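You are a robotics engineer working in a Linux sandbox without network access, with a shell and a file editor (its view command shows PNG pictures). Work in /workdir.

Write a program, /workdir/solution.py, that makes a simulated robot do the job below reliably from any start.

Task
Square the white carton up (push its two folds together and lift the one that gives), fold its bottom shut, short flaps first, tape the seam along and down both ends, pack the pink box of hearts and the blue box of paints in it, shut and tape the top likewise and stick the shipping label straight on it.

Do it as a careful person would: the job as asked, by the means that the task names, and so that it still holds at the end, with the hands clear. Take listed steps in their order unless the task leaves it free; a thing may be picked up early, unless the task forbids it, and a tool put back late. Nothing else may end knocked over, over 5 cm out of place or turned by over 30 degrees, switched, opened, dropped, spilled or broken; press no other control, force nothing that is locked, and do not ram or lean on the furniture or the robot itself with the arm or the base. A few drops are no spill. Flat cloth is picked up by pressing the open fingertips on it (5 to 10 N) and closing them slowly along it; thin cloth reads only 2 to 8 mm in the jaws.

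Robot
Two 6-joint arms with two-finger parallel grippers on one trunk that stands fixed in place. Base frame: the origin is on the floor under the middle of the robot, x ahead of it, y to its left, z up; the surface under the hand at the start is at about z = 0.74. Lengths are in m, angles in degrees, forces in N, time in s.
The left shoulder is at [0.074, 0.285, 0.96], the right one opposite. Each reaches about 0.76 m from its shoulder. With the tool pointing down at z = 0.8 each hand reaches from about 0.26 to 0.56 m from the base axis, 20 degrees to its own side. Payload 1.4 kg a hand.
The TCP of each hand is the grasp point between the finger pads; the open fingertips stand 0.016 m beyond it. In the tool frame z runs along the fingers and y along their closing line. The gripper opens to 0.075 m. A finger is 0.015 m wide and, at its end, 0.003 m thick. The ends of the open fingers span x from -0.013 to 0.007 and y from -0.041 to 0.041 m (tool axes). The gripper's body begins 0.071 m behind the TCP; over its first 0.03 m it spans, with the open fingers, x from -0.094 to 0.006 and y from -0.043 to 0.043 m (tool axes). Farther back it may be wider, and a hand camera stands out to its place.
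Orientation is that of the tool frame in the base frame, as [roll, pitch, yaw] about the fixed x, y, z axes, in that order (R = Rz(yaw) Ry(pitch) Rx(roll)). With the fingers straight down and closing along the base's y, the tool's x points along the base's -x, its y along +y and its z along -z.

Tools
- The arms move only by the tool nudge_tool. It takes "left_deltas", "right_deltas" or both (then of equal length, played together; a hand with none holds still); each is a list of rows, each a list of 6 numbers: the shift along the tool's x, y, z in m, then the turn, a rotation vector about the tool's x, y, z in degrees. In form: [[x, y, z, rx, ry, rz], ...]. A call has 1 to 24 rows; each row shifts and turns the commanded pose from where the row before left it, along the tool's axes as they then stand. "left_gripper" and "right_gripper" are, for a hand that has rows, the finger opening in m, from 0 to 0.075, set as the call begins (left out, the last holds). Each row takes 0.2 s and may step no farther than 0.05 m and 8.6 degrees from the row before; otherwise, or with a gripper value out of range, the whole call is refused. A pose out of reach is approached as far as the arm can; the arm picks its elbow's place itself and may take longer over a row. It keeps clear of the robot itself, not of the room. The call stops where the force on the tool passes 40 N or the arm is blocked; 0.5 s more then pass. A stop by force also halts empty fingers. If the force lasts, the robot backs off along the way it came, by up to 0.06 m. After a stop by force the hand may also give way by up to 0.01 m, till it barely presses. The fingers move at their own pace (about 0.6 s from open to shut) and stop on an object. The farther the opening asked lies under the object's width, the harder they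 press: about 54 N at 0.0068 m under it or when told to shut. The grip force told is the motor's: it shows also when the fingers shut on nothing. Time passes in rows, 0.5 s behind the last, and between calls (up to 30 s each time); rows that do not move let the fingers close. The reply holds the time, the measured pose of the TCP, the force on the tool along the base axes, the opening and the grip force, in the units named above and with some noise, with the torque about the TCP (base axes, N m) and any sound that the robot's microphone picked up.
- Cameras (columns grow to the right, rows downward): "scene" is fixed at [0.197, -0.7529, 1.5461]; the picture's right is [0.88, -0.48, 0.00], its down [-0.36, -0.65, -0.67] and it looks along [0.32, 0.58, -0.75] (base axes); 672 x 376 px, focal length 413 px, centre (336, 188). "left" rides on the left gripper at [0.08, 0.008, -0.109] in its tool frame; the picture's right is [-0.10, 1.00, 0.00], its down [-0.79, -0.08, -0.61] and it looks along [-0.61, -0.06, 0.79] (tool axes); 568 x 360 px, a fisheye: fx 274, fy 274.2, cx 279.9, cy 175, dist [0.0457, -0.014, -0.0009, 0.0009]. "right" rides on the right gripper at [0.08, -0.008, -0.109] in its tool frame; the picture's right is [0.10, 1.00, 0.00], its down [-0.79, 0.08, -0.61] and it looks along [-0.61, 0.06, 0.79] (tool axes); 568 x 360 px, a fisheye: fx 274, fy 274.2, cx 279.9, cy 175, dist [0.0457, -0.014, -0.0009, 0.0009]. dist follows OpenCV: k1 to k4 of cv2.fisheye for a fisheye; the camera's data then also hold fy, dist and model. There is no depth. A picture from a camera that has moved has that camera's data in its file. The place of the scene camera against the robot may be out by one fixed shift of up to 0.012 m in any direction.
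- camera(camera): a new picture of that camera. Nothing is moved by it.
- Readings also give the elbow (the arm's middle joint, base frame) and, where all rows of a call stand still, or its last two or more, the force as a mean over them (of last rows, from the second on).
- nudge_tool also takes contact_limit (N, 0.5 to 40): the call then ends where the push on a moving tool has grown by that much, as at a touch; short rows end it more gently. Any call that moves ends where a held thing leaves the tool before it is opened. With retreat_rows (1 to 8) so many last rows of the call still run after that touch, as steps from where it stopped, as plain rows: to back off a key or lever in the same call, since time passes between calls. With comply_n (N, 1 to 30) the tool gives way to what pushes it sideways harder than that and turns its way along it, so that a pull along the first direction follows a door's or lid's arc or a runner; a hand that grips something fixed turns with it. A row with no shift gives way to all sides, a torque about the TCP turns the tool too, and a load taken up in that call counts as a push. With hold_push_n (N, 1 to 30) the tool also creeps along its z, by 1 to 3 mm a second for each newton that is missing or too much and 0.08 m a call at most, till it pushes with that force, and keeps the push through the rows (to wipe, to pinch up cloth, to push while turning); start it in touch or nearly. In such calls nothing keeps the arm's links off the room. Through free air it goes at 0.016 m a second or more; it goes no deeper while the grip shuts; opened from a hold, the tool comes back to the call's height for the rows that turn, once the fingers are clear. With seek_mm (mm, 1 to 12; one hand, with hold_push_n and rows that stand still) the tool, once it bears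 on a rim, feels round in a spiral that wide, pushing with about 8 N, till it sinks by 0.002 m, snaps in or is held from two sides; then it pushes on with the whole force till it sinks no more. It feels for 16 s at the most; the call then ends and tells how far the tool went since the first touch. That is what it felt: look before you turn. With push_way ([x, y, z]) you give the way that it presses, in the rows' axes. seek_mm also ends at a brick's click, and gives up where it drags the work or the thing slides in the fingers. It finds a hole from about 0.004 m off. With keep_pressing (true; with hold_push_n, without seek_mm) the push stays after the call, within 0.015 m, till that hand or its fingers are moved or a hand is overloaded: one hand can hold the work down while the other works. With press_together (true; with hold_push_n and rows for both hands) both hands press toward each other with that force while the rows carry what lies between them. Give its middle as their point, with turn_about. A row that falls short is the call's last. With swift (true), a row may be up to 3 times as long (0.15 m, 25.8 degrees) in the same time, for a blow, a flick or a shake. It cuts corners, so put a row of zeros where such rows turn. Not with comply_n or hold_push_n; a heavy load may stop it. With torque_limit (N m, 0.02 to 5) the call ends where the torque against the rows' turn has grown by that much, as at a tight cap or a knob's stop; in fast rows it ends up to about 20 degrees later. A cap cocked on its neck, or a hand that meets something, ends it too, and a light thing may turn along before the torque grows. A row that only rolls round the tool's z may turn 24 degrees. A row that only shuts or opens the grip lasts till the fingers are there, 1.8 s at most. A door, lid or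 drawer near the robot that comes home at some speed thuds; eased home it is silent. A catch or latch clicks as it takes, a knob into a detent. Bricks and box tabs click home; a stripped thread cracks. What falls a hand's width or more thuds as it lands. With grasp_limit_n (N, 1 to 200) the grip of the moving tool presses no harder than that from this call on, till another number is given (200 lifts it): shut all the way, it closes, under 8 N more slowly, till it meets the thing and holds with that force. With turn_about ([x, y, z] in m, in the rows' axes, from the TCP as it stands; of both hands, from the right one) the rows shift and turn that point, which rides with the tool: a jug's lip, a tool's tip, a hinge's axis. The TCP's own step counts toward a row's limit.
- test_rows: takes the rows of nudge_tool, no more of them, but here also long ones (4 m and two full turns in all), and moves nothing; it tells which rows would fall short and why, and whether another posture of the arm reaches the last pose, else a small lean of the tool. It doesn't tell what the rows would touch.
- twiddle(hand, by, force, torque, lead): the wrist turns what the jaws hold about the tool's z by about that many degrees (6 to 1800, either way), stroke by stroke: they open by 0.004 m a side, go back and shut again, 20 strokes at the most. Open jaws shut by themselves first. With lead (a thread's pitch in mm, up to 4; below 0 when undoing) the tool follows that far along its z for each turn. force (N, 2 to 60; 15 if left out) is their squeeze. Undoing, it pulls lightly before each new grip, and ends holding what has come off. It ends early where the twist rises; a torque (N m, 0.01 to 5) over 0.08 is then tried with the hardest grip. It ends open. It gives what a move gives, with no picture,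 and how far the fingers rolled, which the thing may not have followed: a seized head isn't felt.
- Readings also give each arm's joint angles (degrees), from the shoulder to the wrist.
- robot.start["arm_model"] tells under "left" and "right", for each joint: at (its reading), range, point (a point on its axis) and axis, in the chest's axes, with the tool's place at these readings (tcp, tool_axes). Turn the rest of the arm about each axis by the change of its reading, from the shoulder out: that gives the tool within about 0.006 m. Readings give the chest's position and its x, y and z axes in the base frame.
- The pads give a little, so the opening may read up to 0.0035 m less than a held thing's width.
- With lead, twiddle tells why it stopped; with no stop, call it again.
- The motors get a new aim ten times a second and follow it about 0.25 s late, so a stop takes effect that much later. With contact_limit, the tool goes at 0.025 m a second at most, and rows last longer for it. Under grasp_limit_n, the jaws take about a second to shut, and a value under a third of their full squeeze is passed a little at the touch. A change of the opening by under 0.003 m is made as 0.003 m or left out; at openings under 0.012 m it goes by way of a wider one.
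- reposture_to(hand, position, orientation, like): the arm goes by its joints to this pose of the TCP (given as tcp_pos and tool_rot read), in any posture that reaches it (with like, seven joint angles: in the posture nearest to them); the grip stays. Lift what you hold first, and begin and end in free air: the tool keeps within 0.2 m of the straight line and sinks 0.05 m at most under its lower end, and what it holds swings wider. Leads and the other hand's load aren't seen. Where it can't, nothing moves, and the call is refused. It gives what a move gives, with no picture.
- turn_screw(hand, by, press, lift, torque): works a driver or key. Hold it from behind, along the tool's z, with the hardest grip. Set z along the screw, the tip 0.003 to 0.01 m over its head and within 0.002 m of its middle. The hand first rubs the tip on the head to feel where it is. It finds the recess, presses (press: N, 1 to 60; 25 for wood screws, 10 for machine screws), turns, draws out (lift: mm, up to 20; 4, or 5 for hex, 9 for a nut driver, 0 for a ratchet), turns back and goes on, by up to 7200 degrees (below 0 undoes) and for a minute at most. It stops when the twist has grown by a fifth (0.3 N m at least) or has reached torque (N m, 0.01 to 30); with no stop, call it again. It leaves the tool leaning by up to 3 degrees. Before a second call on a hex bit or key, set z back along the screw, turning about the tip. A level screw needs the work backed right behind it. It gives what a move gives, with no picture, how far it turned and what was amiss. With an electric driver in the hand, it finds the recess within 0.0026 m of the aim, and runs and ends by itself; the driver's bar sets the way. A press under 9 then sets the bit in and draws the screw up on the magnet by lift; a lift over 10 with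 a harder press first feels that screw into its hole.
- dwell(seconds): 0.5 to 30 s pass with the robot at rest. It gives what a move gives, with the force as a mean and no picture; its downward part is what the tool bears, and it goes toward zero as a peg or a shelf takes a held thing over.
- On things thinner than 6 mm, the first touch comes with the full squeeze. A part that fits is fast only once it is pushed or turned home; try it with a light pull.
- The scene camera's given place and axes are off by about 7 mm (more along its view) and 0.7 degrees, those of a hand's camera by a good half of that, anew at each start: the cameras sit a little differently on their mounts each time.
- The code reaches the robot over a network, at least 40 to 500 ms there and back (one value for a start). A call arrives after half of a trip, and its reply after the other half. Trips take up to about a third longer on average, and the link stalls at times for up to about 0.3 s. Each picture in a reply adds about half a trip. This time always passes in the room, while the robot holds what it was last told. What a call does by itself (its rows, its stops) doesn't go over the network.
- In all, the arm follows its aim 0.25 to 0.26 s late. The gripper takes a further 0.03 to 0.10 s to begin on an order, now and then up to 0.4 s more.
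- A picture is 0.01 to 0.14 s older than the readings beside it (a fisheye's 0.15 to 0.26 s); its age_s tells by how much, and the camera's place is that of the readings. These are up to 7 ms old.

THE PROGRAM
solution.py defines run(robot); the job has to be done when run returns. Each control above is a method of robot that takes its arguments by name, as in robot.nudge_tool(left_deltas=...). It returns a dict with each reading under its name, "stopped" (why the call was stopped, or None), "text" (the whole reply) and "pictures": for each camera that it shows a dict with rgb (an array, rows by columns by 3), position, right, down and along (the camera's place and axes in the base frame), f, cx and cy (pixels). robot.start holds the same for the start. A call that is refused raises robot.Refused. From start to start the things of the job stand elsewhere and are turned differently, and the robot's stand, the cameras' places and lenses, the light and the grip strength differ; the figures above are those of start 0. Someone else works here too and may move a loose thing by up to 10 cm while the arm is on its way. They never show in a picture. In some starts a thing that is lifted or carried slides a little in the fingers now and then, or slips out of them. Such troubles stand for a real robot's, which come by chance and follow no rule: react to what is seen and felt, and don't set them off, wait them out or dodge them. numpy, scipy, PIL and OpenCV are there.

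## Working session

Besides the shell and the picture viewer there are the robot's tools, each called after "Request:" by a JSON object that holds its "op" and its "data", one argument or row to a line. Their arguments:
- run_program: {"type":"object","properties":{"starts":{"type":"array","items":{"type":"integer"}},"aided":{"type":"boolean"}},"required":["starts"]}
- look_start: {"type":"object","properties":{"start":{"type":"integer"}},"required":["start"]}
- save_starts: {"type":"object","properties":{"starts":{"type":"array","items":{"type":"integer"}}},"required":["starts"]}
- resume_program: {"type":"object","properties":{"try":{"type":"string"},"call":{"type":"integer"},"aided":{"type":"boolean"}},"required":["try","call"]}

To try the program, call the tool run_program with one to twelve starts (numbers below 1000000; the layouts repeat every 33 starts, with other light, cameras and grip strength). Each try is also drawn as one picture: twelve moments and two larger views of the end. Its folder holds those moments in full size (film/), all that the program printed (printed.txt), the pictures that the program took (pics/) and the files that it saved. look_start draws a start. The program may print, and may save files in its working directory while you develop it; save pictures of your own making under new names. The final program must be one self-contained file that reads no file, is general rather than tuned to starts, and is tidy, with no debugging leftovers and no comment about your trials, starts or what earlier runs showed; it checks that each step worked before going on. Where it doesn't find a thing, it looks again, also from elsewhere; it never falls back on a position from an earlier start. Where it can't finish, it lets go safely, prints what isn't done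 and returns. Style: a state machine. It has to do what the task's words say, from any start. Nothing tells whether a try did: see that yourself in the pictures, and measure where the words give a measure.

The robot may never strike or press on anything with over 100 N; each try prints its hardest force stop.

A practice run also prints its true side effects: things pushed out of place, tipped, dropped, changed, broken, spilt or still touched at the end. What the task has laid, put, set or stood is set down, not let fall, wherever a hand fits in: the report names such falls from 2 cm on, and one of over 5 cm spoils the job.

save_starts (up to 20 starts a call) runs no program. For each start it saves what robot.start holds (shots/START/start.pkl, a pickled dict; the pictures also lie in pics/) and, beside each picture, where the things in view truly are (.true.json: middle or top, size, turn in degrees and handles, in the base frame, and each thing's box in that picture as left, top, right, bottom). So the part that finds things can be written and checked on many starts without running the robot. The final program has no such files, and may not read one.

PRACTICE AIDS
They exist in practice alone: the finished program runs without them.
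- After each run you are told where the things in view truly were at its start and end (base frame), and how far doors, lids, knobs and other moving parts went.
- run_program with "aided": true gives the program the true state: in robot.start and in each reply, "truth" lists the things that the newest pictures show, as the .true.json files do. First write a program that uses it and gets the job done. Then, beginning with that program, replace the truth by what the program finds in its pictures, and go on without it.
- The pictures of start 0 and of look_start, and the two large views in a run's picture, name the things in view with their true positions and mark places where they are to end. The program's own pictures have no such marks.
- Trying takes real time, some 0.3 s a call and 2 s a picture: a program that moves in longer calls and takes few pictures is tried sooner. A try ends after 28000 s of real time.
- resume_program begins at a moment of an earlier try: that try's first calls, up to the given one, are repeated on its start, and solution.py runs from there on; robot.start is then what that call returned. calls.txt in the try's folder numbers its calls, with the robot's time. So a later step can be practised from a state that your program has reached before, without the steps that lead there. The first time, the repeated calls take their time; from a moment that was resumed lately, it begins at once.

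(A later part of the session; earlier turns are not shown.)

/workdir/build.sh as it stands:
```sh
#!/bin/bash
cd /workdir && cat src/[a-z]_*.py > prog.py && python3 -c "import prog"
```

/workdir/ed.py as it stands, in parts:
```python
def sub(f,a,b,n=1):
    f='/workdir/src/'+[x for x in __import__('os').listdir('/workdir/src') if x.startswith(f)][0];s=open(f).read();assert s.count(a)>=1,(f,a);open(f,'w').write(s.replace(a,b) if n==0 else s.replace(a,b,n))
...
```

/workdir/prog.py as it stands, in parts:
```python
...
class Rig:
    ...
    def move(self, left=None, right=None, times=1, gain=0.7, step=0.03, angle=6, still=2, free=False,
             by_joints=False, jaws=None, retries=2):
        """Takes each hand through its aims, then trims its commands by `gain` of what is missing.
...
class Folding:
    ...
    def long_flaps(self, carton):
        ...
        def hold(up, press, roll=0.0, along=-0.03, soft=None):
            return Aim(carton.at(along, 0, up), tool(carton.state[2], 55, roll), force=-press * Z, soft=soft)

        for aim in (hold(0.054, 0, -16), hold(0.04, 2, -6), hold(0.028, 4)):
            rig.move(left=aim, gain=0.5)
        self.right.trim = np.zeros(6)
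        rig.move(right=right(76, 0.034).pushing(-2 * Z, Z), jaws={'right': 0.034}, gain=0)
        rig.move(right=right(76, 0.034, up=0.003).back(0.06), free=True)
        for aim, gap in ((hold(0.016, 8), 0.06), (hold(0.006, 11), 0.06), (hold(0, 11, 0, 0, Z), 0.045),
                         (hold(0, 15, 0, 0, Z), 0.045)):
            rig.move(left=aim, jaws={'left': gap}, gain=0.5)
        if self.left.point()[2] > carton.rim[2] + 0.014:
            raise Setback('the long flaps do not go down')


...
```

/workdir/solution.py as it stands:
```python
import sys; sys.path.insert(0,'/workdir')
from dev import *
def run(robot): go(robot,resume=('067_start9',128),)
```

```bash
cd /workdir && cat src/i_opening.py dev.py lg
```

```text
# ---------------------------------------------------------------- opening and moving the carton

SHEET_PRESS = 7
FRONT_CORNER = vec(-0.013, 0, 0.016)  # of the fingertips
SPAN = WIDTH + CARD / 2


def in_step(*poses):
    """Ways for both hands, from poses of both."""
    return {name: [pose[name] for pose in poses] for name in SIDES}


def clamp(middle, u, dip, splay, roll, out=0.0, force=0.0):
    """Both shut hands point at the end walls, splayed toward a direction that dips below the horizontal."""
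    aims, toward = {}, cos(dip) * np.cross(Z, u) - sin(dip) * Z
    for name, side in SIDES.items():
        inward = side * u
        R = frame(cos(splay) * inward + sin(splay) * toward, toward) @ turn(Z, -side * roll)
        aims[name] = Aim(middle - (HALF_LENGTH + out) * inward, R, force=force * (inward + 0.05 * Z))
    return aims


class Handling:
    """Slides, opens, stands up and turns over the carton."""

    def __init__(self, scene):
        self.scene, self.rig = scene, scene.rig
        self.left, self.right = self.rig.left, self.rig.right

    def depth_of_work(self, size, y):
        """How far ahead a footprint lies best: well on the table and clear of the feeder."""
        def cost(x):
            room = self.scene.room(posed(outline(size), vec(x, y, 0)), ('sheet', 'carton', 'gun', *BOXES)).min()
            return abs(x - max(0.43, self.scene.front + 0.11)) + 5 * max(0.012 - room, 0)

        return min(np.arange(0.34, 0.48, 0.005), key=cost)

    def sheet_goal(self):
        return vec(self.depth_of_work(vec(SHEET[1], 0.46), -0.02), -0.075, -90)

    def closing_place(self, stance):
        return vec(self.depth_of_work(vec(0.22, 0.3), -0.06), TAPING[stance].y, -92)

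    def packing_place(self):
        return vec(max(0.38, self.scene.front + 0.065), 0.02, -90)

    def presses(self, arm, points):
        """Fingertips on the sheet at these points, as upright as the arm's reach allows, or None."""
        for lean in (5, 11, 17, 22):
            aims = [Aim(point, arm.leaning(point, lean)) for point in points]
            if arm.margin(*aims, aims[0].by(0.03 * Z)) > 8 and min(p[0] for p in points) > self.scene.front + 0.02:
                return aims
        return None

    def stroke(self, start, end):
        """Ways for the hands that take the sheet from one place to another; one hand cannot turn it."""
        places = np.linspace(start, end, 4)

        def way(arm, offset):
            return self.presses(arm, [at_height(place, TABLE + 0.009) + turn(Z, place[2] - start[2]) @ offset
                                      for place in places])

        across = 0.09 * heading(90 - (end[2] - start[2]) / 2)
        ways = {name: way(arm, arm.side * across) for name, arm in self.rig.arms.items()}
        if all(ways.values()):
            return ways
        for lead, (name, arm) in product((0, 0.04, 0.08), self.rig.arms.items()) if end[2] == start[2] else ():
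            aims = way(arm, lead * unit((end - start) * LEVEL))
            if aims:
                return {name: aims}
        return None

    def next_stroke(self, goal):
        start = self.scene.places['sheet']
        points = outline(SHEET)

        def cost(end):
            way = np.array([posed(points, place) for place in np.linspace(start, end, 7)])
            room = self.scene.room(way, ['sheet']).min(1)
            return (abs(wrap(end[2] - goal[2])) / 100 + norm((end - goal)[:2])
                    + 30 * np.maximum(min(0.012, room[0]) - room, 0).max())

        turning = np.clip(wrap(goal[2] - start[2]), -45, 45)
        ends = [vec(goal[0] + dx, goal[1] + dy, start[2] + share * turning) for dx, dy, share in
                product(np.arange(-0.06, 0.07, 0.03), np.arange(-0.12, 0.07, 0.03), (1, 0.5, 0))]
        for end in sorted(ends, key=cost):
            ways = self.stroke(start, end)
            if ways:
                return ways, end
        raise Setback('the flat carton is out of reach')

    def slide_sheet(self, goal):
        rig, start = self.rig, self.scene.places['sheet']
        ways, end = self.next_stroke(goal)
        rig.travel(**{name: ways[name][0].by(0.03 * Z) if name in ways else rest(name) for name in SIDES},
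                   jaws=dict.fromkeys(SIDES, 0))
        if not self.scene.still_at('sheet', start, 0.015, rig.arms.values()):
            return
        rig.move(**{name: way[0].by(0.01 * Z) for name, way in ways.items()})
        rig.move(**{name: way[0].pushing(-SHEET_PRESS * Z) for name, way in ways.items()}, gain=0)
        rig.move(**{name: [aim.pushing(2 * unit(aim.p - way[0].p) - SHEET_PRESS * Z, Z) for aim in way[1:]]
                    for name, way in ways.items()}, times=3, step=0.015)
        rig.move(**{name: rig.arms[name].here().by(0.06 * Z) for name in ways}, free=True)
        self.scene.note('sheet', end)
        self.scene.find('sheet', rig.arms.values())

    def stop(self, carton, tilt, out):
        """The left fingertips on the table beside the left fold."""
        return Aim(at_height(carton.at(-HALF_LENGTH - out), TABLE + 0.002), tool(carton.state[2], tilt, -90))

    def set_down(self, **aims):
        """Sets fingertips straight down on the table; gives where they stand."""
        self.rig.move(**{name: aim.by(0.007 * Z) for name, aim in aims.items()}, times=2)
        self.rig.move(**aims, gain=0)
        self.rig.move(**{name: aim.pushing(-3 * Z) for name, aim in aims.items()}, gain=0)
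        return [self.rig.arms[name].here(aim.at) for name, aim in aims.items()]

    def lift_fold(self, tilt):
        """Pushes the two folds together and lifts the right one. Gives the tube as it is then expected."""
        rig = self.rig
        for _ in range(3):
            place = self.scene.places['sheet']
            tube = Carton('lying', np.r_[place - (WIDTH / 2) * heading(place[2]), 25, np.zeros(4)])
            u, stop = tube.u, self.stop(tube, 38, 0.007)
            poke = Aim(at_height(tube.at(HALF_LENGTH + WIDTH + 0.012), TABLE + 0.02 * sin(tilt)),
                       tool(place[2] + 180, tilt), FRONT_CORNER)
            rig.travel(stop.by(0.04 * Z), poke.by(0.04 * Z), jaws={'left': 0, 'right': 0.06})
            if self.scene.still_at('sheet', place, 0.004, rig.arms.values()):
                break
        else:
            raise Setback('the flat carton does not keep still')
        stop, poke = self.set_down(left=stop, right=poke)
        rig.move(right=poke.by(0.001 * Z), gain=0)
        rig.move(stop.pushing(-3 * Z), poke.by(0.001 * Z - 0.02 * u).pushing(-2 * u), gain=0.3, step=0.01)
        rig.move(stop.pushing(5 * u - 3 * Z), self.right.aim.pushing(-8 * u, u), gain=0.3, times=2)
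        hinge = self.right.point(FRONT_CORNER) - SPAN * u
        self.scene.forget('sheet')
        for angle, push in ((3, 10), (5, 14), (7, 18), (11, 19), (18, 17), (28, 12), (42, 7), (58, 4), (76, 2.5)):
            outward, onward = cos(angle) * u + sin(angle) * Z, cos(angle) * Z - sin(angle) * u
            rig.move(stop.pushing(max(push * cos(angle) - 2, 0) * u - 3 * Z),
                     Aim(hinge + SPAN * outward, poke.R, poke.at, 0.7 * onward - push * outward, outward),
                     gain=0.4, step=0.012, angle=3)
        rig.move(stop, [replace(poke, p=hinge + radius * (cos(angle) * u + sin(angle) * Z))
                        for angle, radius in ((58, SPAN), (40, SPAN + 0.01), (32, SPAN + 0.05))], free=True)
        rig.move(left=stop.by(0.03 * Z - 0.02 * u), free=True)
        return tube

    def over_bend(self, tube):
        """Leans the tube over so far that it springs back square. The right jaws straddle its upper corner."""
        rig, u, start = self.rig, tube.u, tube.state[3]
        hinge, gap, tilt = at_height(tube.at(HALF_LENGTH - CARD / 2), TABLE + CARD / 2), 0.05, 30

        def corner(angle, out=0.0, press=0.0):
            behind = gap * (cos(tilt) + sin(tilt) * cos(max(angle, 60)) / sin(max(angle, 60)))
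            p = hinge + SPAN * (cos(angle) * u + sin(angle) * Z) + (CARD / 2 + out - behind) * u
            return Aim(p + (0.006 * (press == 0) + out) * Z, tool(tube.state[2] + 180, tilt, 90), TIP + gap / 2 * Y,
                       -press * Z)

        stop = self.stop(tube, 50, 0.006)
        rig.travel(stop.by(0.04 * Z - 0.02 * u), corner(start, 0.035), jaws={'left': 0, 'right': gap})
        stop = self.set_down(left=stop)[0].pushing(-3 * Z)
        rig.move(right=corner(start, 0.008))
        for angles in np.array_split(np.linspace(start, 108, 12), 3):
            rig.move(right=[corner(angle) for angle in angles], gain=0.5, step=0.015)
        rig.move(right=corner(110, press=3), gain=0.3)
        rig.move(left=[stop.pushing(ZERO).by(0.006 * Z - 0.012 * u), stop.pushing(ZERO).by(0.03 * Z - 0.12 * u)],
                 free=True)
        for angle in (120, 130, 137):
            rig.move(right=corner(angle, press=3), gain=0.4, step=0.012)
        rig.move(right=[corner(angle) for angle in (125, 110, 95, 80)] + [corner(76, 0.04)], free=True, step=0.02)
        return replace(tube, state=np.r_[tube.state[:3], 84, np.zeros(4)])

    def tumble(self, carton, grasp, poses, place, height, lift):
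        """Lifts the carton by its end walls, turns it through poses of the clamp, and sets it down at a place."""
        rig, landing, u = self.rig, at_height(place, height), heading(place[2])
        rig.travel(**clamp(grasp + 0.01 * Z, carton.u, *poses[0] + 10 * Y, 0.025), jaws=dict.fromkeys(SIDES, 0))
        rig.move(**clamp(grasp, carton.u, *poses[0], 0.01), times=2)
        for force in (3, 7):
            rig.move(**clamp(grasp, carton.u, *poses[0], 0, force), gain=0)
        out = norm(self.left.point() - self.right.point()) / 2 - HALF_LENGTH
        if abs(out) > 0.012:
            raise Setback('the carton is not between the hands')
        self.scene.forget('carton')
        way = [clamp(at_height(grasp + share * (landing - grasp), height + lift), unit(carton.u + share * (u - carton.u)),
                     *pose, out, 7) for share, pose in zip(np.linspace(0, 1, len(poses)), poses)]
        rig.move(**way[0], gain=0, step=0.015)
        for first in range(1, len(way), 5):
            rig.move(**in_step(*way[first:first + 5]), gain=0, step=0.015)
        for up in (0.012, -0.008):
            rig.move(**clamp(landing + up * Z, u, *poses[-1], out, 7), gain=0, step=0.015)
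        rig.move(**clamp(landing, u, *poses[-1], 0.01), free=True)
        rig.move(**in_step(clamp(landing, u, *poses[-1], 0.03), clamp(landing + 0.03 * Z, u, *poses[-1] + 12 * Y, 0.05)),
                 free=True)

    def stand_up(self, tube):
        """Stands the lying tube on its top flaps, which point away from the robot."""
        place = self.closing_place('bottom up')
        self.tumble(tube, at_height(tube.at(HALF_WIDTH * cos(tube.state[3]), -0.002), TABLE + HALF_WIDTH),
                    np.linspace((50, 15, -15), (65, 15, 61), 11), place, TABLE + SHEET[1] / 2 + 0.002, 0.033)
        return Carton('bottom up', np.r_[place, tube.state[3], np.zeros(4)])

    def turn_over(self, carton):
        place = self.packing_place()
        self.tumble(carton, carton.at(0, 0, -0.07), np.linspace((37, 15, 10), (70, 15, 153), 21), place,
                    TABLE + 0.073, 0.082)
        return Carton('upright', np.r_[place, 90, np.zeros(4)])

    def shift(self, carton, place):
        grasp = carton.at(0, 0, -0.03)
        self.tumble(carton, grasp, np.full((2, 3), (65, 15, 95)), place, grasp[2], 0.014)
        return replace(carton, state=np.r_[place, carton.state[3:]])
"dev harness: logs, pickles the job at each state, resumes"
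import prog,pickle,sys,os,copy,traceback
from prog import *
np.set_printoptions(precision=3,suppress=True,linewidth=200)
S=dict(n=0,truth={},job=None,fresh={},t=0)
def log(*a):
    with open('log.txt','a') as f: print(*a,file=f)
def brief(T):
    o=[]
    for n,t in T.items():
        if 'now' in t and n.startswith('white'):
            w=n.split()
            if len(w)>4 and abs(t['now'])<1.5: continue
            if len(w)==4 and w[2]!='back': continue
            o.append(w[2][0].upper()+(w[3][0] if len(w)>4 else 'W')+'=%.0f'%t['now'])
    s=' '.join(sorted(o,key=lambda a:(a[1],a[0])))
    if 'white carton' in T: t=T['white carton'];s+=" |%d %d %d"%tuple(round(x*1e3) for x in t['centre'])+f" y{t['yaw']:.0f} t{t['tilt']}"
    return s
def push(a):
    "force at the aim point, from the joints' deflection"
    rd=inverse(a.side,*a.reading)[0];tau=STIFFNESS*(inverse(a.side,*a.command)[0]-rd-a.friction*a.sense)-a.work_torque(a.q,None)
    Jp=jacobian(a.side,a.q,a.point(a.aim.at))[:3];w=1/np.array([0.4,1.0,1.2,0.15,0.1,0.1])
    return np.linalg.lstsq(Jp.T*w[:,None],tau*w,rcond=None)[0]
def where():
    fr=[f for f in traceback.extract_stack() if f.filename.endswith(('prog.py','solution.py')) and f.name not in('call','send','move','travel','grip','look','work','enter','run','after_stop','<lambda>','<listcomp>')]
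    return '/'.join(f.name for f in fr[-2:])+':%d'%fr[-1].lineno if fr else ''
class Robot:
    def __init__(s,r): s.r=r;s.start=r.start;s.Refused=r.Refused;s.see(r.start)
    def see(s,reply):
        if 'truth' in reply:
            S['fresh']={t['name']:t for t in reply['truth']};S['truth'].update(S['fresh'])
    def __getattr__(s,name):
        def f(**k):
            try: reply=getattr(s.r,name)(**k)
            except s.r.Refused as e: log('REFUSED',e);raise
            S['n']+=1;s.see(reply);S['t']=reply.get('time_s',S['t']);S['hands']=[h for h in SIDES if h+'_deltas' in k]
            if name=='camera': log(f"#{S['n']} pic {k['camera']} {where()}")
            return reply
        return f
_call=Rig.call;_send=Rig.send
def call(rig,control,**k):
    reply=_call(rig,control,**k);S['reply']=reply
    S.setdefault('odd',[]).extend(l[:150] for l in reply['text'].split('\n') if not l.startswith(('left_','right_','time_s','chest','left joints','right joints','stops so')))
    return reply
def send(rig,poses,jaws,**k):
    r=_send(rig,poses,jaws,**k);o=[]
    for h in poses:
        a=rig.arms[h];A=a.aim
        o.append(f"{h[0]} e{((a.point(A.at)-A.p)*1000).round().astype(int).tolist()} {norm(turn_between(A.R,a.R)):.0f}d F{push(a).round().astype(int).tolist()} R{norm(np.array(S['reply'][h+'_contact_force'])):.0f} g{a.gap*1e3:.0f}".replace(', ',' '))
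    odd=S.pop('odd',[])
    log(f"#{S['n']} {S['t']:.0f}s {where()}",' '.join(o),brief(S['fresh']),*(['>>',odd] if odd else []))
    return r
Rig.call=call;Rig.send=send
_look=Rig.look
def look(rig,camera):
    v=_look(rig,camera);v.n=S['n'];v.truth=dict(S['fresh'])
    c=copy.copy(v);c.rgb=cv2.imencode('.png',v.rgb)[1];c.free=cv2.imencode('.png',v.free)[1]
    with open('views.pkl','ab') as f: pickle.dump(c,f)
    return v
Rig.look=look
def views(run):
    out=[]
    with open(f'/workdir/runs/{run}/views.pkl','rb') as f:
        while True:
            try: v=pickle.load(f)
            except EOFError: return out
            v.rgb=cv2.imdecode(v.rgb,-1);v.free=cv2.imdecode(v.free,-1);out.append(v)
def save(job,state):
    r=job.rig.robot;job.rig.robot=None
    pickle.dump((job,state,S['truth']),open(f"job_{S['n']}.pkl",'wb'));job.rig.robot=r
def load(run,n=None):
    import glob
    if n is None: n=max(int(f.split('_')[-1][:-4]) for f in glob.glob(f'/workdir/runs/{run}/job_*.pkl'))
    return pickle.load(open(f'/workdir/runs/{run}/job_{n}.pkl','rb'))
class Halt(BaseException): pass
def go(robot,resume=None,stop=None,state=None,then=None,cls=None):
    cls=cls or Job;r=Robot(robot)
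    if resume:
        job,st,T=load(*resume);job.__class__=cls;job.rig.robot=r;S['n']=resume[1];S['truth']={**T,**S['truth']};state=state or st
    else: job=cls(r)
    S['job']=job;_enter=cls.enter
    def enter(self,st):
        save(self,st);msg=f"== #{S['n']} {S['t']:.0f}s {st}";log(msg)
        if st==stop: raise Halt
        try: return _enter(self,st)
        except Setback as e: log('!! SETBACK',where(),e,'line',traceback.extract_tb(e.__traceback__)[-1].lineno);raise
    cls.enter=enter
    try: job.work(state or 'survey');save(job,None)
    except Halt: pass
    except Exception: log(traceback.format_exc());print(traceback.format_exc()[-120:]);save(job,None);return
    if then: then(job);save(job,None)
_fit=prog.fit
def fit(shape,guess,spread,views,colour,*a,**k):
    f=_fit(shape,guess,spread,views,colour,*a,**k)
    if S['job']: log(f"   fit {colour} {''.join(v.camera[0] for v in views)[:6]} s{f.support:.2f}",(f.state*np.r_[1e3,1e3,np.ones(len(f.state)-2)]).round(0).astype(int).tolist(),'+-',(f.doubt*np.r_[1e3,1e3,np.ones(len(f.state)-2)]).round(1).tolist()[:4])
    return f
prog.fit=fit
#!/bin/bash
# log of the last run (or run $3), from call $1 to call $2
d=${3:-$(ls runs | tail -1)}; awk -v a=${1:-0} -v b=${2:-99999} '/^Traceback/{exit} {if($1 ~ /^#/) n=substr($1,2)+0; if($1=="==") n=substr($2,2)+0; if(n>=a && n<=b && $2!="pic") print}' runs/$d/log.txt | sed 's/^\(#[0-9]*\) [0-9]*s [a-z_<>]*\//\1 /; s/, /,/g' | cut -c1-${W:-175}
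```

```bash
cd /workdir && ./lg 173 200 069_start9; cat dryrun.py; cat show.py ed.py
```

```text
   fit card slr s0.79 [427,-66,-90,86,63,57,-1,3] +- [0.4,0.8,0.2,0.7]
== #173 289s fold_long_flaps
#175 long_flaps:1777 r e[-1 1 -4] 0d F[-1 -2 2] R3 g50 BW=93 Bb=-2 Lb=69 Rb=64 |348 -59 861 y-89 t90
#177 long_flaps:1777 l e[0 1 -4] 1d F[1 0 1] R2 g50 BW=93 Bb=-2 Lb=69 Rb=64 |348 -59 861 y-89 t90
#178 long_flaps:1778 l e[1 0 -1] 1d F[1 0 1] R4 g50 r e[2 1 -3] 0d F[-1 -2 2] R3 g50 BW=93 Bb=-2 Lb=69 Rb=64 |348 -59 861 y-89 t90
#179 long_flaps:1779 l e[-1 -1 2] 0d F[1 0 1] R2 g50 r e[2 -2 0] 0d F[0 0 0] R3 g50 BW=93 Bb=-2 Lb=69 Rb=64 |348 -59 861 y-89 t90
#180 long_flaps:1780 l e[-2 1 1] 1d F[0 -1 -4] R6 g50 r e[-5 0 -2] 2d F[1 1 -4] R5 g50 BW=93 Fb=-2 Lb=112 Rb=108 |349 -59 861 y-89 t90
#181 long_flaps:1781 l e[-2 0 1] 1d F[0 0 -8] R9 g50 r e[-4 1 -2] 1d F[2 1 -9] R10 g50 BW=93 Fb=-2 Lb=112 Rb=108 |349 -59 861 y-89 t90
#182 long_flaps:1782 l e[3 0 1] 1d F[-1 0 -8] R6 g23 r e[1 -2 -3] 1d F[1 1 -8] R9 g22 BW=90 Fb=5 Lb=112 Rb=110 Bt=3 |353 -61 861 y-91 t90
#183 long_flaps:1784 l e[3 0 1] 2d F[0 0 -7] R10 g23 r e[1 2 -3] 1d F[1 0 -8] R10 g22 BW=90 Bb=13 Fb=9 Lb=109 Rb=108 |352 -60 861 y-90 t90
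#184 long_flaps:1784 l e[3 0 3] 1d F[0 0 -7] R9 g22 r e[2 2 -3] 2d F[0 -1 -7] R11 g22 BW=90 Bb=29 Fb=25 Lb=105 Rb=104 |351 -60 861 y-90 t90
#185 long_flaps:1784 l e[1 0 3] 1d F[-1 1 -7] R9 g22 r e[0 4 -2] 1d F[1 -2 -7] R10 g22 BW=90 Bb=43 Fb=40 Lb=103 Rb=101 |351 -60 861 y-89 t90
#186 long_flaps:1784 l e[-1 0 4] 0d F[0 0 -7] R9 g22 r e[0 4 -1] 1d F[0 -4 -6] R9 g22 BW=90 Bb=56 Fb=53 Lb=101 Rb=99 |351 -60 861 y-89 t90
#187 long_flaps:1786 l e[5 1 2] 1d F[-1 0 -4] R4 g29 BW=90 Bb=27 Fb=53 Lb=104 Rb=98 |351 -60 861 y-90 t90
#188 long_flaps:1787 l e[0 -2 4] 1d F[0 0 -1] R5 g50 BW=91 Bb=26 Fb=54 Lb=94 Rb=98 |350 -60 861 y-89 t90
#189 long_flaps:1788 l e[0 0 -4] 0d F[0 0 0] R5 g75 BW=91 Bb=26 Fb=54 Lb=88 Rb=98 |350 -61 862 y-89 t90
#190 long_flaps:1794 l e[13 3 3] 3d F[-2 -1 0] R6 g75 BW=93 Bb=32 Fb=54 Lb=89 Rb=99 |348 -61 862 y-88 t90
#191 long_flaps:1794 l e[9 1 6] 2d F[-2 -1 -2] R7 g75 BW=93 Bb=38 Fb=54 Lb=89 Rb=99 |348 -61 862 y-88 t90
#192 long_flaps:1794 l e[9 -2 14] 3d F[0 2 0] R3 g75 BW=93 Bb=39 Fb=56 Lb=89 Rb=98 Ft=2 |347 -62 861 y-88 t90 >> ['stopped in row 4 (right hand): the held thing left the tool;
#193 long_flaps:1794 l e[7 -2 12] 2d F[-2 -2 -7] R12 g75 r e[-2 1 0] 1d F[0 -4 -6] R7 g22 BW=93 Bb=39 Fb=56 Lb=89 Rb=99 Ft=3 |345 -63 861 y-88 t90
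#194 long_flaps:1796 r e[-2 2 -1] 1d F[2 1 -3] R7 g33 BW=93 Bb=39 Fb=56 Lb=89 Rb=98 Ft=3 |345 -64 861 y-87 t90
#195 long_flaps:1797 r e[-1 -1 -3] 1d F[0 0 1] R4 g34 BW=93 Bb=40 Fb=56 Lb=89 Rb=88 Ft=3 |341 -72 861 y-87 t90
#196 long_flaps:1800 l e[1 -7 10] 3d F[-2 0 -11] R14 g60 BW=93 Bb=64 Fb=73 Lb=89 Rb=89 Bt=2 |343 -72 861 y-86 t90
#197 long_flaps:1800 l e[-3 -7 4] 2d F[-2 1 -14] R17 g60 BW=93 Bb=90 Fb=90 Lb=90 Rb=90 |342 -72 861 y-86 t90
#198 long_flaps:1800 l e[0 -13 20] 4d F[-1 2 2] R4 g45 BW=93 Bb=82 Fb=84 Lb=90 Rb=90 |342 -72 861 y-86 t90 >> ['stopped in row 4 (left hand): the arm was blocked (hand on some
!! SETBACK  stopped in row 4 (left hand): the arm was blocked (hand on something outside); the commanded pose is now the measured one line 503
"kinematic dry run over true layouts"
from prog import *
import prog,pickle,lay,sys,time
np.set_printoptions(precision=3,suppress=True,linewidth=200)
F=pickle.load(open('found.pkl','rb'))
def layout(s):
    k=[r for r in F if r.endswith(f'start{s}')]
    if k: return F[k[0]]
    T=lay.load(s);c=T.get('white carton') or dict(centre=[0.47,-0.12,0],yaw=-100);tp={'sheet':vec(*(c['centre']+0.07*heading(c['yaw']))[:2],c['yaw'])}
    for n,k in(('pink box','pink box of hearts'),('blue box','blue box of paints'),('label','shipping label')): tp[n]=vec(*T[k]['centre'][:2],T[k]['yaw']+90)
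    g=T.get('red tape gun') or dict(centre=[c['centre'][0]+0.05,c['centre'][1]-0.35,0],yaw=10)
    tp['gun']=vec(*(g['centre']+turn(Z,g['yaw'])@vec(-0.057,-0.016,0))[:2],g['yaw'])
    fr=min(0.35,tp['label'][0]-0.36)
    return tp,(fr,min(0.54,tp['label'][1]+0.35)),Block(vec(fr+0.5,-0.2,TABLE),vec(0.14,0.44,0.54))
class Dry(Rig):
    worst=[]
    def send(s,poses,jaws,**k):
        for n in poses:
            a=s.arms[n];a.q=a.angles(a.aim);a.p,a.R=a.pose(a.q);a.command=a.reading=(a.p,a.R)
        for n,g in jaws.items(): s.arms[n].gap=max(g,0.05 if k.get('grasp_limit_n')==15 else 0.021*('grasp_limit_n' in k))
        import traceback
        fr=[f for f in traceback.extract_stack() if f.filename.endswith('prog.py') and f.name not in('send','move','travel','grip','go','roll','<genexpr>')][-1]
        for n in poses:
            a=s.arms[n];sp=a.spheres()[6:];o={k:(b.distance(sp[:,:3])-sp[:,3]).min() for k,b in s.obstacles.items() if k not in('carton','sheet')}
            o['table']+=0.012;o['arm']=sphere_gap(a.spheres(),s.other(a).spheres())-0.02
            s.log.append((f'{fr.name}:{fr.lineno}',n[0],a.margin(a.aim),o))
def make(s):
    class R: start=pickle.load(open(f'shots/{s}/start.pkl','rb'))
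    job=Job(R);job.rig.__class__=Dry;job.rig.log=[];tp,tb,lf=layout(s);sc=job.scene;sc.front,sc.left_end=tb
    for n,p in tp.items(): sc.note(n,p)
    job.rig.obstacles['leaflet']=lf
    sc.find=lambda n,*a,**k: sc.places[n]
    def measure(e,*a,**k): sc.note_carton(e);return e
    sc.measure=measure
    return job
def report(job,skip=()):
    L=job.rig.log;m=min(L,key=lambda l:l[2]);o=f'margin {m[2]:.0f} {m[1]} {m[0]}'
    for k in sorted({k for l in L for k in l[3]}):
        c=[l for l in L if k in l[3] and not any(l[0].startswith(a) and k.startswith(b) for a,b in skip)]
        if not c: continue
        m=min(c,key=lambda l:l[3][k])
        if m[3][k]<0.006: o+=f' | {k} {m[3][k]*1e3:.0f} {m[1]} {m[0]}'
    return o
if __name__=='__main__':
  for s in map(int,sys.argv[2:]) if sys.argv[2:] else range(33):
    job=make(s);st='clear_work_place';seq=[];t=time.time()
    try:
        while st and st!=sys.argv[1] and len(seq)<60: seq.append(st);st=job.enter(st)
    except Setback as e: print('SETBACK',st,e)
    P=job.scene.places
    print(s,'%.0fs'%(time.time()-t),seq.count('clear_work_place')-1,seq.count('place_sheet')-1,np.round([job.scene.front,job.scene.left_end],2),*(P[k].round(2) for k in('sheet','pink box','blue box')),report(job,[('pick','pink'),('pick','blue'),('pick','gun'),('let_go','table'),('pick','table')]))
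from ov import *
import sys
def show(run,ns,shape=None,scale=1.1,cols=2):
    V={v.n:v for v in views(run)};tile([overlay(V[n],[shape] if shape is not None else [],scale) for n in ns],cols)
def sub(f,a,b,n=1):
    f='/workdir/src/'+[x for x in __import__('os').listdir('/workdir/src') if x.startswith(f)][0];s=open(f).read();assert s.count(a)>=1,(f,a);open(f,'w').write(s.replace(a,b) if n==0 else s.replace(a,b,n))
def put(f,name,text):
    "replaces the function or method of that name"
    import re
    f='/workdir/src/'+[x for x in __import__('os').listdir('/workdir/src') if x.startswith(f)][0];L=open(f).read().split('\n')
    i=[k for k,l in enumerate(L) if re.match(r'\s*(def|class) '+name+r'[(:]',l)];assert len(i)==1,(name,i);i=i[0];ind=len(L[i])-len(L[i].lstrip());j=i+1
    while j<len(L) and (not L[j].strip() or len(L[j])-len(L[j].lstrip())>ind): j+=1
    while not L[j-1].strip(): j-=1
    new=text.strip('\n').split('\n') if text else []
    if not new:
        while j<len(L) and not L[j].strip(): j+=1
    open(f,'w').write('\n'.join(L[:i]+new+L[j:]))
```

```bash
cd /workdir && cat src/e_things.py src/d_fitting.py
```

```text
# ---------------------------------------------------------------- the things

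LENGTH, WIDTH, HEIGHT, CARD = 0.2, 0.14, 0.1, 0.0035
LONG_FLAP, SHORT_FLAP = 0.07, 0.066
SHEET = vec(LENGTH + WIDTH + CARD, HEIGHT + 2 * LONG_FLAP, 0.011)
BOXES = {'pink box': (vec(0.115, 0.055, 0.04), 'red'), 'blue box': (vec(0.12, 0.048, 0.035), 'blue')}
PACKING_ORDER = list(BOXES)
LABEL = vec(0.1, 0.06, 0)
FEEDER = vec(0.12, 0.118, 0.075)
FEEDER_BEHIND_LABEL = 0.033

# The gun's frame has its origin where the handle is gripped, x toward the roller and z up as it lies.
GUN_HEIGHT = TABLE + 0.029
GUN_ROLLER, GUN_ROLL = vec(0.192, -0.029, 0), vec(0.088, 0.0275, 0)
GUN_FACES = np.vstack([box_faces((-0.1, -0.0105, -0.015), (0.027, 0.0105, 0.015)),
                       disc_faces(GUN_ROLL + 0.025 * Z, 0.037)])


def block_at(place, size, shift=ZERO):
    """The block of a thing that stands on the table, reaching down into it."""
    return Block(at_height(place, TABLE + size[2] - 0.2) + turn(Z, place[2]) @ shift, at_height(size, 0.4), place[2])


def anywhere(points):
    return (np.abs(points[..., 1] + 0.1) < 0.65) & (points[..., 0] < 0.78)


def near(place, distance):
    return lambda points: norm(points[..., :2] - place[:2]) < distance


def sheet_shape(place):
    """The two upper panels of the flat carton."""
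    left, crease, right = vec(-SHEET[0] / 2, 0, 0.006), vec(WIDTH - SHEET[0] / 2, 0, 0.011), vec(SHEET[0] / 2, 0, 0.011)
    half = SHEET[1] / 2 * Y
    return posed(np.array([quad(left, half, crease - left), quad(crease, half, right - crease)]) + TABLE * Z, place)


def find_sheet(views, allowed):
    """The flat carton's middle, and the bearing from its short upper panel to its long one."""
    slit = np.array([(u, w * side, TABLE + 0.01) for u in np.linspace(-0.036, -0.024, 9)
                     for w in np.linspace(0.06, 0.11, 10) for side in (1, -1)])

    def slit_darkness(found):
        points = posed(slit, found.state)
        shades = [view.sample(view.rgb, view.project(points))[view.shows(points), 1] for view in views]
        return np.mean([1 - np.percentile(s, 15) / np.percentile(s, 85) for s in shades if len(s) > 40] or 0)

    guess = search(views, [('white', TABLE + 0.01, rectangle(*SHEET[:2], 0.03))], 0.25, allowed)
    return max((fit(sheet_shape, guess - flip * Z, (0.01, 0.01, 4), views, 'white') for flip in (0, 180)),
               key=slit_darkness)


def box_shape(name, base=TABLE):
    size = BOXES[name][0]
    return lambda place: posed(box_faces((*-size[:2] / 2, base), (*size[:2] / 2, base + size[2])), place)


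def find_box(name, views, allowed):
    size, colour = BOXES[name]

    def border(along, across):
        return rectangle(*size[:2] + 0.004, 0.03)(along, across) - 2 * within(along, across, *size[:2] - 0.012)

    layers = [(colour, TABLE + size[2] - 0.002, border), ('white', TABLE + size[2], rectangle(*size[:2] - 0.014, 0.008))]
    return fit(box_shape(name), search(views, layers, 0.1, allowed), (0.008, 0.008, 8), views, colour)


def gun_shape(place):
    return posed(GUN_FACES + GUN_HEIGHT * Z, place)


def find_gun(views, allowed):
    def core(along, across):
        radius = np.hypot(along - GUN_ROLL[0], across - GUN_ROLL[1])
        return 2.0 * (radius < 0.036) - (radius < 0.054)

    layers = [('red', GUN_HEIGHT + 0.026, core),
              ('red', GUN_HEIGHT + 0.012, lambda along, across: rectangle(0.12, 0.026)(along + 0.038, across))]
    return fit(gun_shape, search(views, layers, 0.15, allowed, range(0, 360, 5)), (0.008, 0.008, 5), views, 'red')


def label_shape(z):
    return lambda place: posed(box_faces((*-LABEL[:2] / 2, z), (*LABEL[:2] / 2, z))[-1:], place)


def find_label(views, allowed):
    """The label on its feeder: its middle, and the bearing from its free end into the feeder."""
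    z = TABLE + FEEDER[2]

    def surround(along, across):
        return within(along - FEEDER_BEHIND_LABEL, across, *FEEDER[1::-1]) - 2.0 * within(along, across, *LABEL[:2])

    layers = [('white', z, rectangle(*LABEL[:2])), ('dark', z, surround)]
    return fit(label_shape(z), search(views, layers, 0.12, allowed, range(-75, 76, 5)), (0.008, 0.008, 6), views, 'white')


def find_table(views):
    """Where the wooden table begins ahead of the robot, and where it ends on the left."""
    grid = table_grid(TABLE, 0.004)
    warmth, weight = fused(views, lambda view: view.rgb @ np.float32([1, 0, -0.6]), grid)
    xs, ys = grid[0, :, 0], grid[:, 0, 1]
    ahead = np.median(warmth[np.abs(ys + 0.1) < 0.45], 0)
    front = xs[2 + np.argmax((ahead[4:] - ahead[:-4]) * (xs[2:-2] < 0.42) * (xs[2:-2] > 0.14))]
    redness = fused(views, lambda view: view.rgb @ np.float32([1, -1, 0]), grid)[0]
    across = np.median(redness[:, np.abs(xs - front - 0.17) < 0.15], 1)
    return front, ys[3 + np.argmax((across[:-6] - across[6:]) * (ys[3:-3] > 0.25))]


def find_leaflet(marks, things):
    """A block round the marks that stand above the table and belong to none of the things."""
    above = (marks[:, 2] > TABLE + 0.02) & (marks[:, 2] < TABLE + 0.2) & (np.abs(marks[:, 0] - 0.72) < 0.2)
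    marks = marks[above & (np.abs(marks[:, 1] + 0.2) < 0.45) & np.all([b.distance(marks) > 0.03 for b in things], 0)]
    for reach in (0.3, 0.28):
        marks = marks[norm((marks - np.median(marks, 0)) * vec(2.5, 1, 0)) < reach]
    bearing = -np.degrees(np.linalg.lstsq(np.c_[marks[:, 1:], np.ones(len(marks))], marks[:, 0], rcond=None)[0][0])
    low, high = np.percentile(marks @ turn(Z, bearing), [2, 98], axis=0) + np.outer([-1, 1], vec(0.025, 0.05, 0))
    return Block(at_height(turn(Z, bearing) @ (low + high) / 2, TABLE), at_height(high - low, 0.54), bearing)


FINDERS = {'sheet': find_sheet, 'gun': find_gun, 'label': find_label, **{name: partial(find_box, name) for name in BOXES}}

# The size of the block that each thing fills, and the shift of its middle from the thing's place.
ROOM = {'sheet': (SHEET, ZERO), 'gun': (vec(0.31, 0.125, 0.058), vec(0.055, 0.016, 0)),
        'label': (FEEDER + 0.02 * X, (FEEDER_BEHIND_LABEL - 0.01) * X), **{name: (BOXES[name][0], ZERO) for name in BOXES}}


# ---------------------------------------------------------------- fitting shapes to pictures

# For each colour, mixes of red, green and blue of which one is higher on the thing than round it.
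CONTRAST = {'white': [(-0.6, 0, 1.2)], 'red': [(0.6, -1.2, 0.6)], 'blue': [(-0.6, 0, 0.6)],
            'card': [(-0.6, 0, 1.2), (0.2, 0.3, 0), (-0.15, -0.2, 0)]}


def likeness(view, colour):
    """How much each pixel looks like a colour, from 0 to 1."""
    red, green, blue = np.moveaxis(cv2.GaussianBlur(view.rgb.astype(np.float32), (0, 0), 0.7) + 6, -1, 0)
    warm, cool = np.log(red / green), np.log(blue / green)

    def over(value, limit, width):
        return np.clip((value - limit) / width + 0.5, 0, 1)

    grey = over(0.15, np.maximum(np.abs(warm), np.abs(cool)), 0.08) * over(0.2, warm - cool, 0.1)
    rosy = over(warm + cool, 0.22, 0.15) * over(warm, 0.1, 0.1) * over(red, 60, 20)
    sky = over(cool - warm, 0.5, 0.2) * over(blue, 60, 20)
    return {'white': grey * over(green, 95, 30), 'red': rosy, 'blue': sky,
            'dark': over(100, np.maximum(red, green), 30) * over(0.3, np.abs(warm - cool), 0.2),
            'wood': over(warm - cool, 0.24, 0.1) * over(-0.1, cool, 0.08) * over(warm, 0.03, 0.06),
            'tape': over(warm - cool, 0.6, 0.2) * over(-0.2, cool, 0.1)}[colour]


def fused(views, image, points):
    """The mean of an image of each view at points, over the views that show them, and the weight of that mean."""
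    total, weight = np.zeros((2, *points.shape[:-1]), np.float32)
    for view in views:
        pixels = view.project(points)
        shown = view.sample(view.free, pixels) * np.float32(unit(view.position - points)[..., 2] ** 2)
        total += shown * view.sample(image(view), pixels)
        weight += shown
    return total / np.maximum(weight, 1e-3), weight


def search(views, layers, reach, allowed, bearings=range(0, 180, 5)):
    """The place (x, y, bearing) on the table where all layers of a pattern show best.

    A layer is a colour, a height, and a function that tells where (along, across) the colour is to be (above 0)
    and not to be (below 0).
    """
    step = 0.003
    grid, rim = table_grid(0, step), int(reach / step)
    rows, columns = np.nonzero(allowed(grid))
    grid = grid[max(rows.min() - rim, 0):rows.max() + rim, max(columns.min() - rim, 0):columns.max() + rim]
    barred = ~allowed(grid)
    seen = [fused(views, lambda view: likeness(view, colour), grid + z * Z) for colour, z, _ in layers]
    offsets = step * np.arange(-rim, rim + 1)
    patch, best = np.stack(np.meshgrid(offsets, offsets), -1), (-np.inf, None)
    for bearing in bearings:
        along, across = np.moveaxis(patch @ turn(Z, bearing)[:2, :2], -1, 0)
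        score = 1
        for (share, weight), (_, _, pattern) in zip(seen, layers):
            sign = np.sign(np.float32(pattern(along, across)))
            kernel = sign / np.float32(np.where(sign > 0, (sign > 0).sum(), max((sign < 0).sum(), 1)))
            image = 0.3 + (share - 0.3) * np.minimum(weight * 5, 1)
            score = score * np.maximum(cv2.filter2D(image, -1, kernel), 0)
        score[barred] = -1
        if score.max() > best[0]:
            best = score.max(), vec(*grid.reshape(-1, 3)[score.argmax(), :2], bearing)
    return best[1]


def within(along, across, length, width):
    return (np.abs(along) < length / 2) & (np.abs(across) < width / 2)


def rectangle(length, width, rim=0.016):
    return lambda along, across: (2.0 * within(along, across, length, width)
                                  - within(along, across, length + 2 * rim, width + 2 * rim))


def quad(middle, half_side, rise):
    return [middle - half_side, middle + half_side, middle + half_side + rise, middle - half_side + rise]


def box_faces(low, high):
    corners = np.array(list(product(*zip(low, high))), float)
    return corners[[[0, 1, 3, 2], [4, 5, 7, 6], [0, 1, 5, 4], [2, 3, 7, 6], [0, 2, 6, 4], [1, 3, 7, 5]]]


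def disc_faces(middle, radius):
    rim = middle + radius * np.array([heading(angle) for angle in range(0, 390, 15)])
    return np.array([[middle, *rim[k:k + 3]] for k in range(0, 24, 2)])


def posed(faces, place):
    return faces @ turn(Z, place[2]).T + at_height(place, 0)


def meets(faces, origin, rays):
    """How far along each ray the first of some four-cornered faces is met."""
    sides = np.roll(faces, -1, 1) - faces
    normals = unit(np.cross(faces[:, 2] - faces[:, 0], faces[:, 3] - faces[:, 1]))
    inward = np.cross(normals[:, None], sides)
    with np.errstate(divide='ignore', invalid='ignore'):
        depth = ((faces[:, 0] - origin) * normals).sum(1) / (rays @ normals.T)
        depths_inside = ((origin - faces) * inward).sum(-1) + depth[..., None] * np.einsum('nc,fkc->nfk', rays, inward)
    return np.where((depths_inside >= -1e-9).all(-1) & (depth > 0), depth, np.inf).min(1)


def edge_points(faces, counts):
    edge = np.repeat(np.arange(len(counts)), counts)
    share = (np.arange(len(edge)) - np.repeat(np.cumsum(counts) - counts, counts) + 0.5) / counts[edge]
    starts, ends = faces.reshape(-1, 3)[edge], np.roll(faces, -1, 1).reshape(-1, 3)[edge]
    return starts + (ends - starts) * share[:, None], unit(ends - starts)


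def outline_evidence(shape, state, spread, views, colour, reach):
    """Across each point of a shape's outline: how strong an edge shows, and how the state moves the point."""
    faces = shape(state)
    counts = np.ceil(norm(np.roll(faces, -1, 1) - faces).ravel() / 0.008).astype(int)
    points, tangents = edge_points(faces, counts)
    moved = np.array([(edge_points(shape(state + 0.01 * change), counts)[0] - points) * 100
                      for change in np.diag(spread)])
    offsets = np.linspace(-reach, reach, 49)
    strengths, slopes = [], []
    for view in views:
        rays = points - view.position
        inward = unit(np.cross(rays, tangents))
        ahead, behind = (np.isfinite(meets(faces, view.position, unit(rays + side * inward)))
                         for side in (0.0015, -0.0015))
        inward[behind] *= -1
        use = (ahead != behind) & view.shows(points) & view.shows(points - 0.004 * inward)
        if not use.any():
            continue
        span = np.maximum(reach / 20, 1.2 * norm(rays[use]) / view.focal[0])[:, None]
        image = cv2.GaussianBlur(np.float32(view.rgb), (0, 0), 0.7)
        inner, outer = (view.project(points[use, None] + inward[use, None] * (offsets + side * span)[..., None])
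                        for side in (1, -1))
        change = view.sample(image, inner) - view.sample(image, outer)
        rise = np.maximum((change @ np.float32(CONTRAST[colour]).T).max(-1) - 3, 0)
        rise *= view.sample(view.free, inner) * view.sample(view.free, outer)
        strengths.append(rise / (rise + 20))
        slopes.append((moved[:, use] * inward[use]).sum(-1).T)
    if not strengths:
        return np.zeros((0, len(offsets)), np.float32), np.zeros((0, len(state)))
    return np.float32(np.vstack(strengths)), np.vstack(slopes)


@dataclass
class Fit:
    """A shape's state, the share of its outline that shows there, and the doubt that is left in each number."""
    state: np.ndarray
    support: float
    doubt: np.ndarray


def fit(shape, guess, spread, views, colour):
    """Moves a shape, a function from a state to faces, until its outline lies on the pictures' edges."""
    random = np.random.default_rng(0)
    state, spread = vec(*guess), vec(*spread)
    for reach in (0.036, 0.018, 0.008, 0.005):
        strength, slopes = outline_evidence(shape, state, spread, views, colour, reach)
        if len(strength) < 12:
            return Fit(state, 0.0, spread)
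        smooth = cv2.GaussianBlur(strength, (0, 1), 2.0 if reach > 0.01 else 3.0)
        rows, steps = np.arange(len(smooth)), slopes * 24 / reach
        covariance = np.linalg.inv(steps.T @ steps / len(steps) / 8 ** 2 + np.eye(len(state)))
        change = np.zeros(len(state))
        for _ in range(9):
            tries = random.multivariate_normal(change, covariance, 300, method='eigh')
            tries[0] = change
            places = np.clip(24 + tries @ steps.T, 0, 47.99)
            cells, part = places.astype(int), places % 1
            score = (smooth[rows, cells] * (1 - part) + smooth[rows, cells + 1] * part).sum(1)
            score -= 0.5 * norm(tries + (state - guess) / spread) ** 2
            elite = tries[np.argsort(-score)[:25]]
            change, covariance = elite[:5].mean(0), 0.25 * covariance + 0.75 * np.atleast_2d(np.cov(elite.T))
        state = state + change * spread
    found = cv2.dilate(strength, np.ones((1, 15)))[rows, np.clip(24 + steps @ change, 0, 48).astype(int)] > 0.35
    information = slopes[found].T @ slopes[found] / 0.004 ** 2 + np.eye(len(state))
    return Fit(state, found.mean(), spread * np.sqrt(np.diag(np.linalg.inv(information))))
```

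```bash
cd /workdir && python3 - <<'E'
from ed import *
sub('j',"""        for aim, gap in ((hold(0.016, 8), 0.06), (hold(0.006, 11), 0.06), (hold(0, 11, 0, 0, Z), 0.045),
                         (hold(0, 15, 0, 0, Z), 0.045)):
            rig.move(left=aim, jaws={'left': gap}, gain=0.5)
""","""        for aim, gap in ((hold(0.026, 4, 0, 0), 0.064), (hold(0.016, 7, 0, 0), 0.05), (hold(0.005, 10, 0, 0), 0.05),
                         (hold(0, 15, 0, 0, Z), 0.05)):
            rig.move(left=aim, jaws={'left': gap}, gain=0.3)
""")
E
./build.sh && ./rs 069_start9 173 "stop='turn_over'"; sed -n '/^def tape/,/^def /p' steps.py | head -90
```

```text
def tape(b,where):
    c,u,v=where();d=-u;r=b.right;l=b.left;z0=c[2];phi=azim(u)
    A=lambda a,z,g,F=O3,soft=(): gaim(c+u*a+Z*z,d,g,F,soft)
    rol=lambda: np.array([u,v,Z])@(r.point(RLR)-c)
    b.travel(right=A(0.2,0.03,-15));b.move(2,right=A(0.135,-0.05,-15),tag='pre')
    b.move(right=A(0.122,-0.05,-15))
    b.move(right=A(0.115,-0.05,-15,d*4),gain=0.3,tag='touch')
    for z in (-0.03,-0.014): b.move(right=A(0.115,z,-15,d*4,[u]),gain=0.5,tag=z)
    a=rol()[0]
    b.move(right=A(a,-0.012,-15,d*1.5),gain=0.5,tag='ease')
    for i in range(4):
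        b.move(right=A(a,0.018,-15,Z*1),gain=0.7,tag='up')
        if rol()[2]>0.014: break
    b.move(right=A(a-0.02,0.018,-15,d*1),gain=0.5,tag='over')
    b.move(right=A(a-0.025,0.015,-15,-Z*10),gain=0.3,tag='on')
    b.move(right=A(0.06,0.015,-12,d*1.5-Z*10,[Z]),gain=0.5,tag='top')
    h=l.here();l.aim=h
    W=[Aim(P(0.32,0.45,0.98),tool(25,40)),Aim(P(0.42,0.40,z0+0.25),tool(10,68)),Aim(c+P(0.05,0.16,0.26),tool(-30,68)),Aim(c-v*0.03+Z*0.13,tool(phi+42,52,-20)),Aim(c-v*0.035+Z*0.02,tool(phi+44,35,-32))]
    b.move(left=[h.by(Z*0.02),h.by(Z*0.04-u*0.15)],free=True)
    b.travel(left=W[0],grip={'left':0.04},tag='away')
    for a,g in ((0.03,-5),(-0.005,5),(-0.035,20),(-0.06,38),(-0.078,56),(-0.086,72)): b.move(right=A(a,0.015,g,d*1.5-Z*(10 if g<50 else 7),[Z]),gain=0.5,tag=a)
    b.travel(left=W[1:],tag='over')
    b.move(2,left=W[-1].by(-Z*0.02).but(F=-Z*14),gain=0.3,tag='hold')
    b.snap('scene')
    z1=rol()[2]
    for a in np.arange(-0.094,-0.132,-0.006):
        b.move(right=A(a,z1,72,d*1-Z*5),gain=0,tag=round(a,3))
        if rol()[2]<z1-0.005: break
    a=rol()[0]
    for z in (-0.005,-0.02,-0.035,-0.05,-0.058): b.move(right=A(a,z,72,-Z*1.5+u*4.5,[u]),gain=0.4,tag=z)
    b.move(right=A(rol()[0],-0.058,72),gain=0.3,tag='ease')
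    b.travel(left=W[::-1],step=0.03,tag='away')
    a=rol()[0];b.heard=[]
    for g in (60,50,42,34,26):
        b.move(right=A(a-0.003,-0.058,g),gain=0.5,tag=g)
        if 'snap' in ''.join(b.heard): break
    b.move(right=[A(a-0.02,-0.05,g),A(a-0.02,0.06,g)],tag='off')
    b.travel(right=[A(0,0.07,10),A(0.2,0.05,-10)])
```

Request:
{"op": "resume_program", "data": {
  "try": "069_start9",
  "call": 173,
  "aided": true
}}

```text
start 9: the program ran to its end; ended at 338 s after 24 calls; force stops 0; side effects: ro carton back bottom is still touched; ro carton front bottom is still touched; picture: runs/070_start9/film.png
truly, at the start (base frame, m): pink box of hearts middle [0.503, 0.27, 0.76], turned 41.0 degrees; white carton inside top [0.473, -0.012, 0.813], turned -112.0 degrees; blue box of paints middle [0.37, 0.251, 0.757], turned -12.0 degrees; shipping label middle [0.655, 0.244, 0.815], turned -65.0 degrees; white carton back bottom flap middle [0.381, -0.126, 0.751], turned to 0.0 degrees (shut 90.0, open 0.0); white carton right bottom flap middle [0.374, -0.155, 0.744], turned to -0.0 degrees (shut 90.0, open 0.0); white carton front bottom flap middle [0.434, 0.004, 0.742], turned to 0.0 degrees (shut 90.0, open 0.0); white carton left bottom flap middle [0.449, 0.03, 0.748], turned to 0.0 degrees (shut 90.0, open 0.0); white carton back wall middle [0.461, -0.158, 0.751], turned to 178.0 degrees (shut 90.0, open 0.0); white carton right wall middle [0.45, -0.187, 0.744], turned to 2.0 degrees (shut 90.0, open 0.0); white carton left wall middle [0.526, -0.001, 0.748], turned to 2.0 degrees (shut 90.0, open 0.0); white carton back top flap middle [0.541, -0.191, 0.751], turned to 0.0 degrees (shut 90.0, open 0.0); white carton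 right top flap middle [0.526, -0.217, 0.744], turned to -0.0 degrees (shut 90.0, open 0.0); white carton front top flap middle [0.594, -0.061, 0.742], turned to 0.0 degrees (shut 90.0, open 0.0); white carton left top flap middle [0.602, -0.032, 0.748], turned to 0.0 degrees (shut 90.0, open 0.0); label feeder middle [0.685, 0.258, 0.777], turned -65.0 degrees
truly, at the end (base frame, m): white carton middle [0.34, -0.084, 0.861], turned -90.0 degrees; pink box of hearts middle [0.348, 0.41, 0.76], turned 19.0 degrees; white carton inside top [0.412, -0.083, 0.906], turned -90.0 degrees; blue box of paints middle [0.449, 0.362, 0.757], turned -161.0 degrees; shipping label middle [0.655, 0.244, 0.815], turned -65.0 degrees; white carton left bottom flap middle [0.41, -0.02, 0.909], turned to 89.4 degrees (shut 90.0, open 0.0); white carton back bottom flap middle [0.45, -0.089, 0.921], turned to 75.6 degrees (shut 90.0, open 0.0); white carton front bottom flap middle [0.376, -0.083, 0.918], turned to 80.4 degrees (shut 90.0, open 0.0); white carton right bottom flap middle [0.414, -0.153, 0.909], turned to 89.3 degrees (shut 90.0, open 0.0); white carton right wall middle [0.413, -0.188, 0.861], turned to 87.2 degrees (shut 90.0, open 0.0); white carton left wall middle [0.412, 0.016, 0.861], turned to 87.2 degrees (shut 90.0, open 0.0); white carton back wall middle [0.484, -0.089, 0.861], turned to 92.8 degrees (shut 90.0, open 0.0); white carton left top flap middle [0.412, 0.016, 0.779], turned to 0.0 degrees (shut 90.0, open 0.0); white carton back top flap middle [0.484, -0.089, 0.775], turned to 0.6 degrees (shut 90.0, open 0.0); white carton right top flap middle [0.413, -0.188, 0.779], turned to -0.0 degrees (shut 90.0, open 0.0); white carton front top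 flap middle [0.342, -0.084, 0.775], turned to 1.9 degrees (shut 90.0, open 0.0)
truly, parts that move: white carton back bottom flap turns from 90 (shut) to 0 (open) degrees: 0 at the start, -1.5 to 90 on the way, 75.6 at the end; white carton right bottom flap turns from 90 (shut) to 0 (open) degrees: -0 at the start, -0.3 to 123.5 on the way, 89.3 at the end; white carton front bottom flap turns from 90 (shut) to 0 (open) degrees: 0 at the start, -1.7 to 90.3 on the way, 80.4 at the end; white carton left bottom flap turns from 90 (shut) to 0 (open) degrees: 0 at the start, 0 to 132.3 on the way, 89.4 at the end; white carton back wall turns from 90 (shut) to 0 (open) degrees: 178 at the start, 88.7 to 178 on the way, 92.8 at the end; white carton right wall turns from 90 (shut) to 0 (open) degrees: 2 at the start, 2 to 91.3 on the way, 87.2 at the end; white carton left wall turns from 90 (shut) to 0 (open) degrees: 2 at the start, 2 to 91.3 on the way, 87.2 at the end; white carton back top flap turns from 90 (shut) to 0 (open) degrees: 0 at the start, -0.1 to 2.4 on the way, 0.6 at the end
opped in row 3 (left hand): the arm was blocked (hand on something outside); the commanded pose is now the measured one
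```

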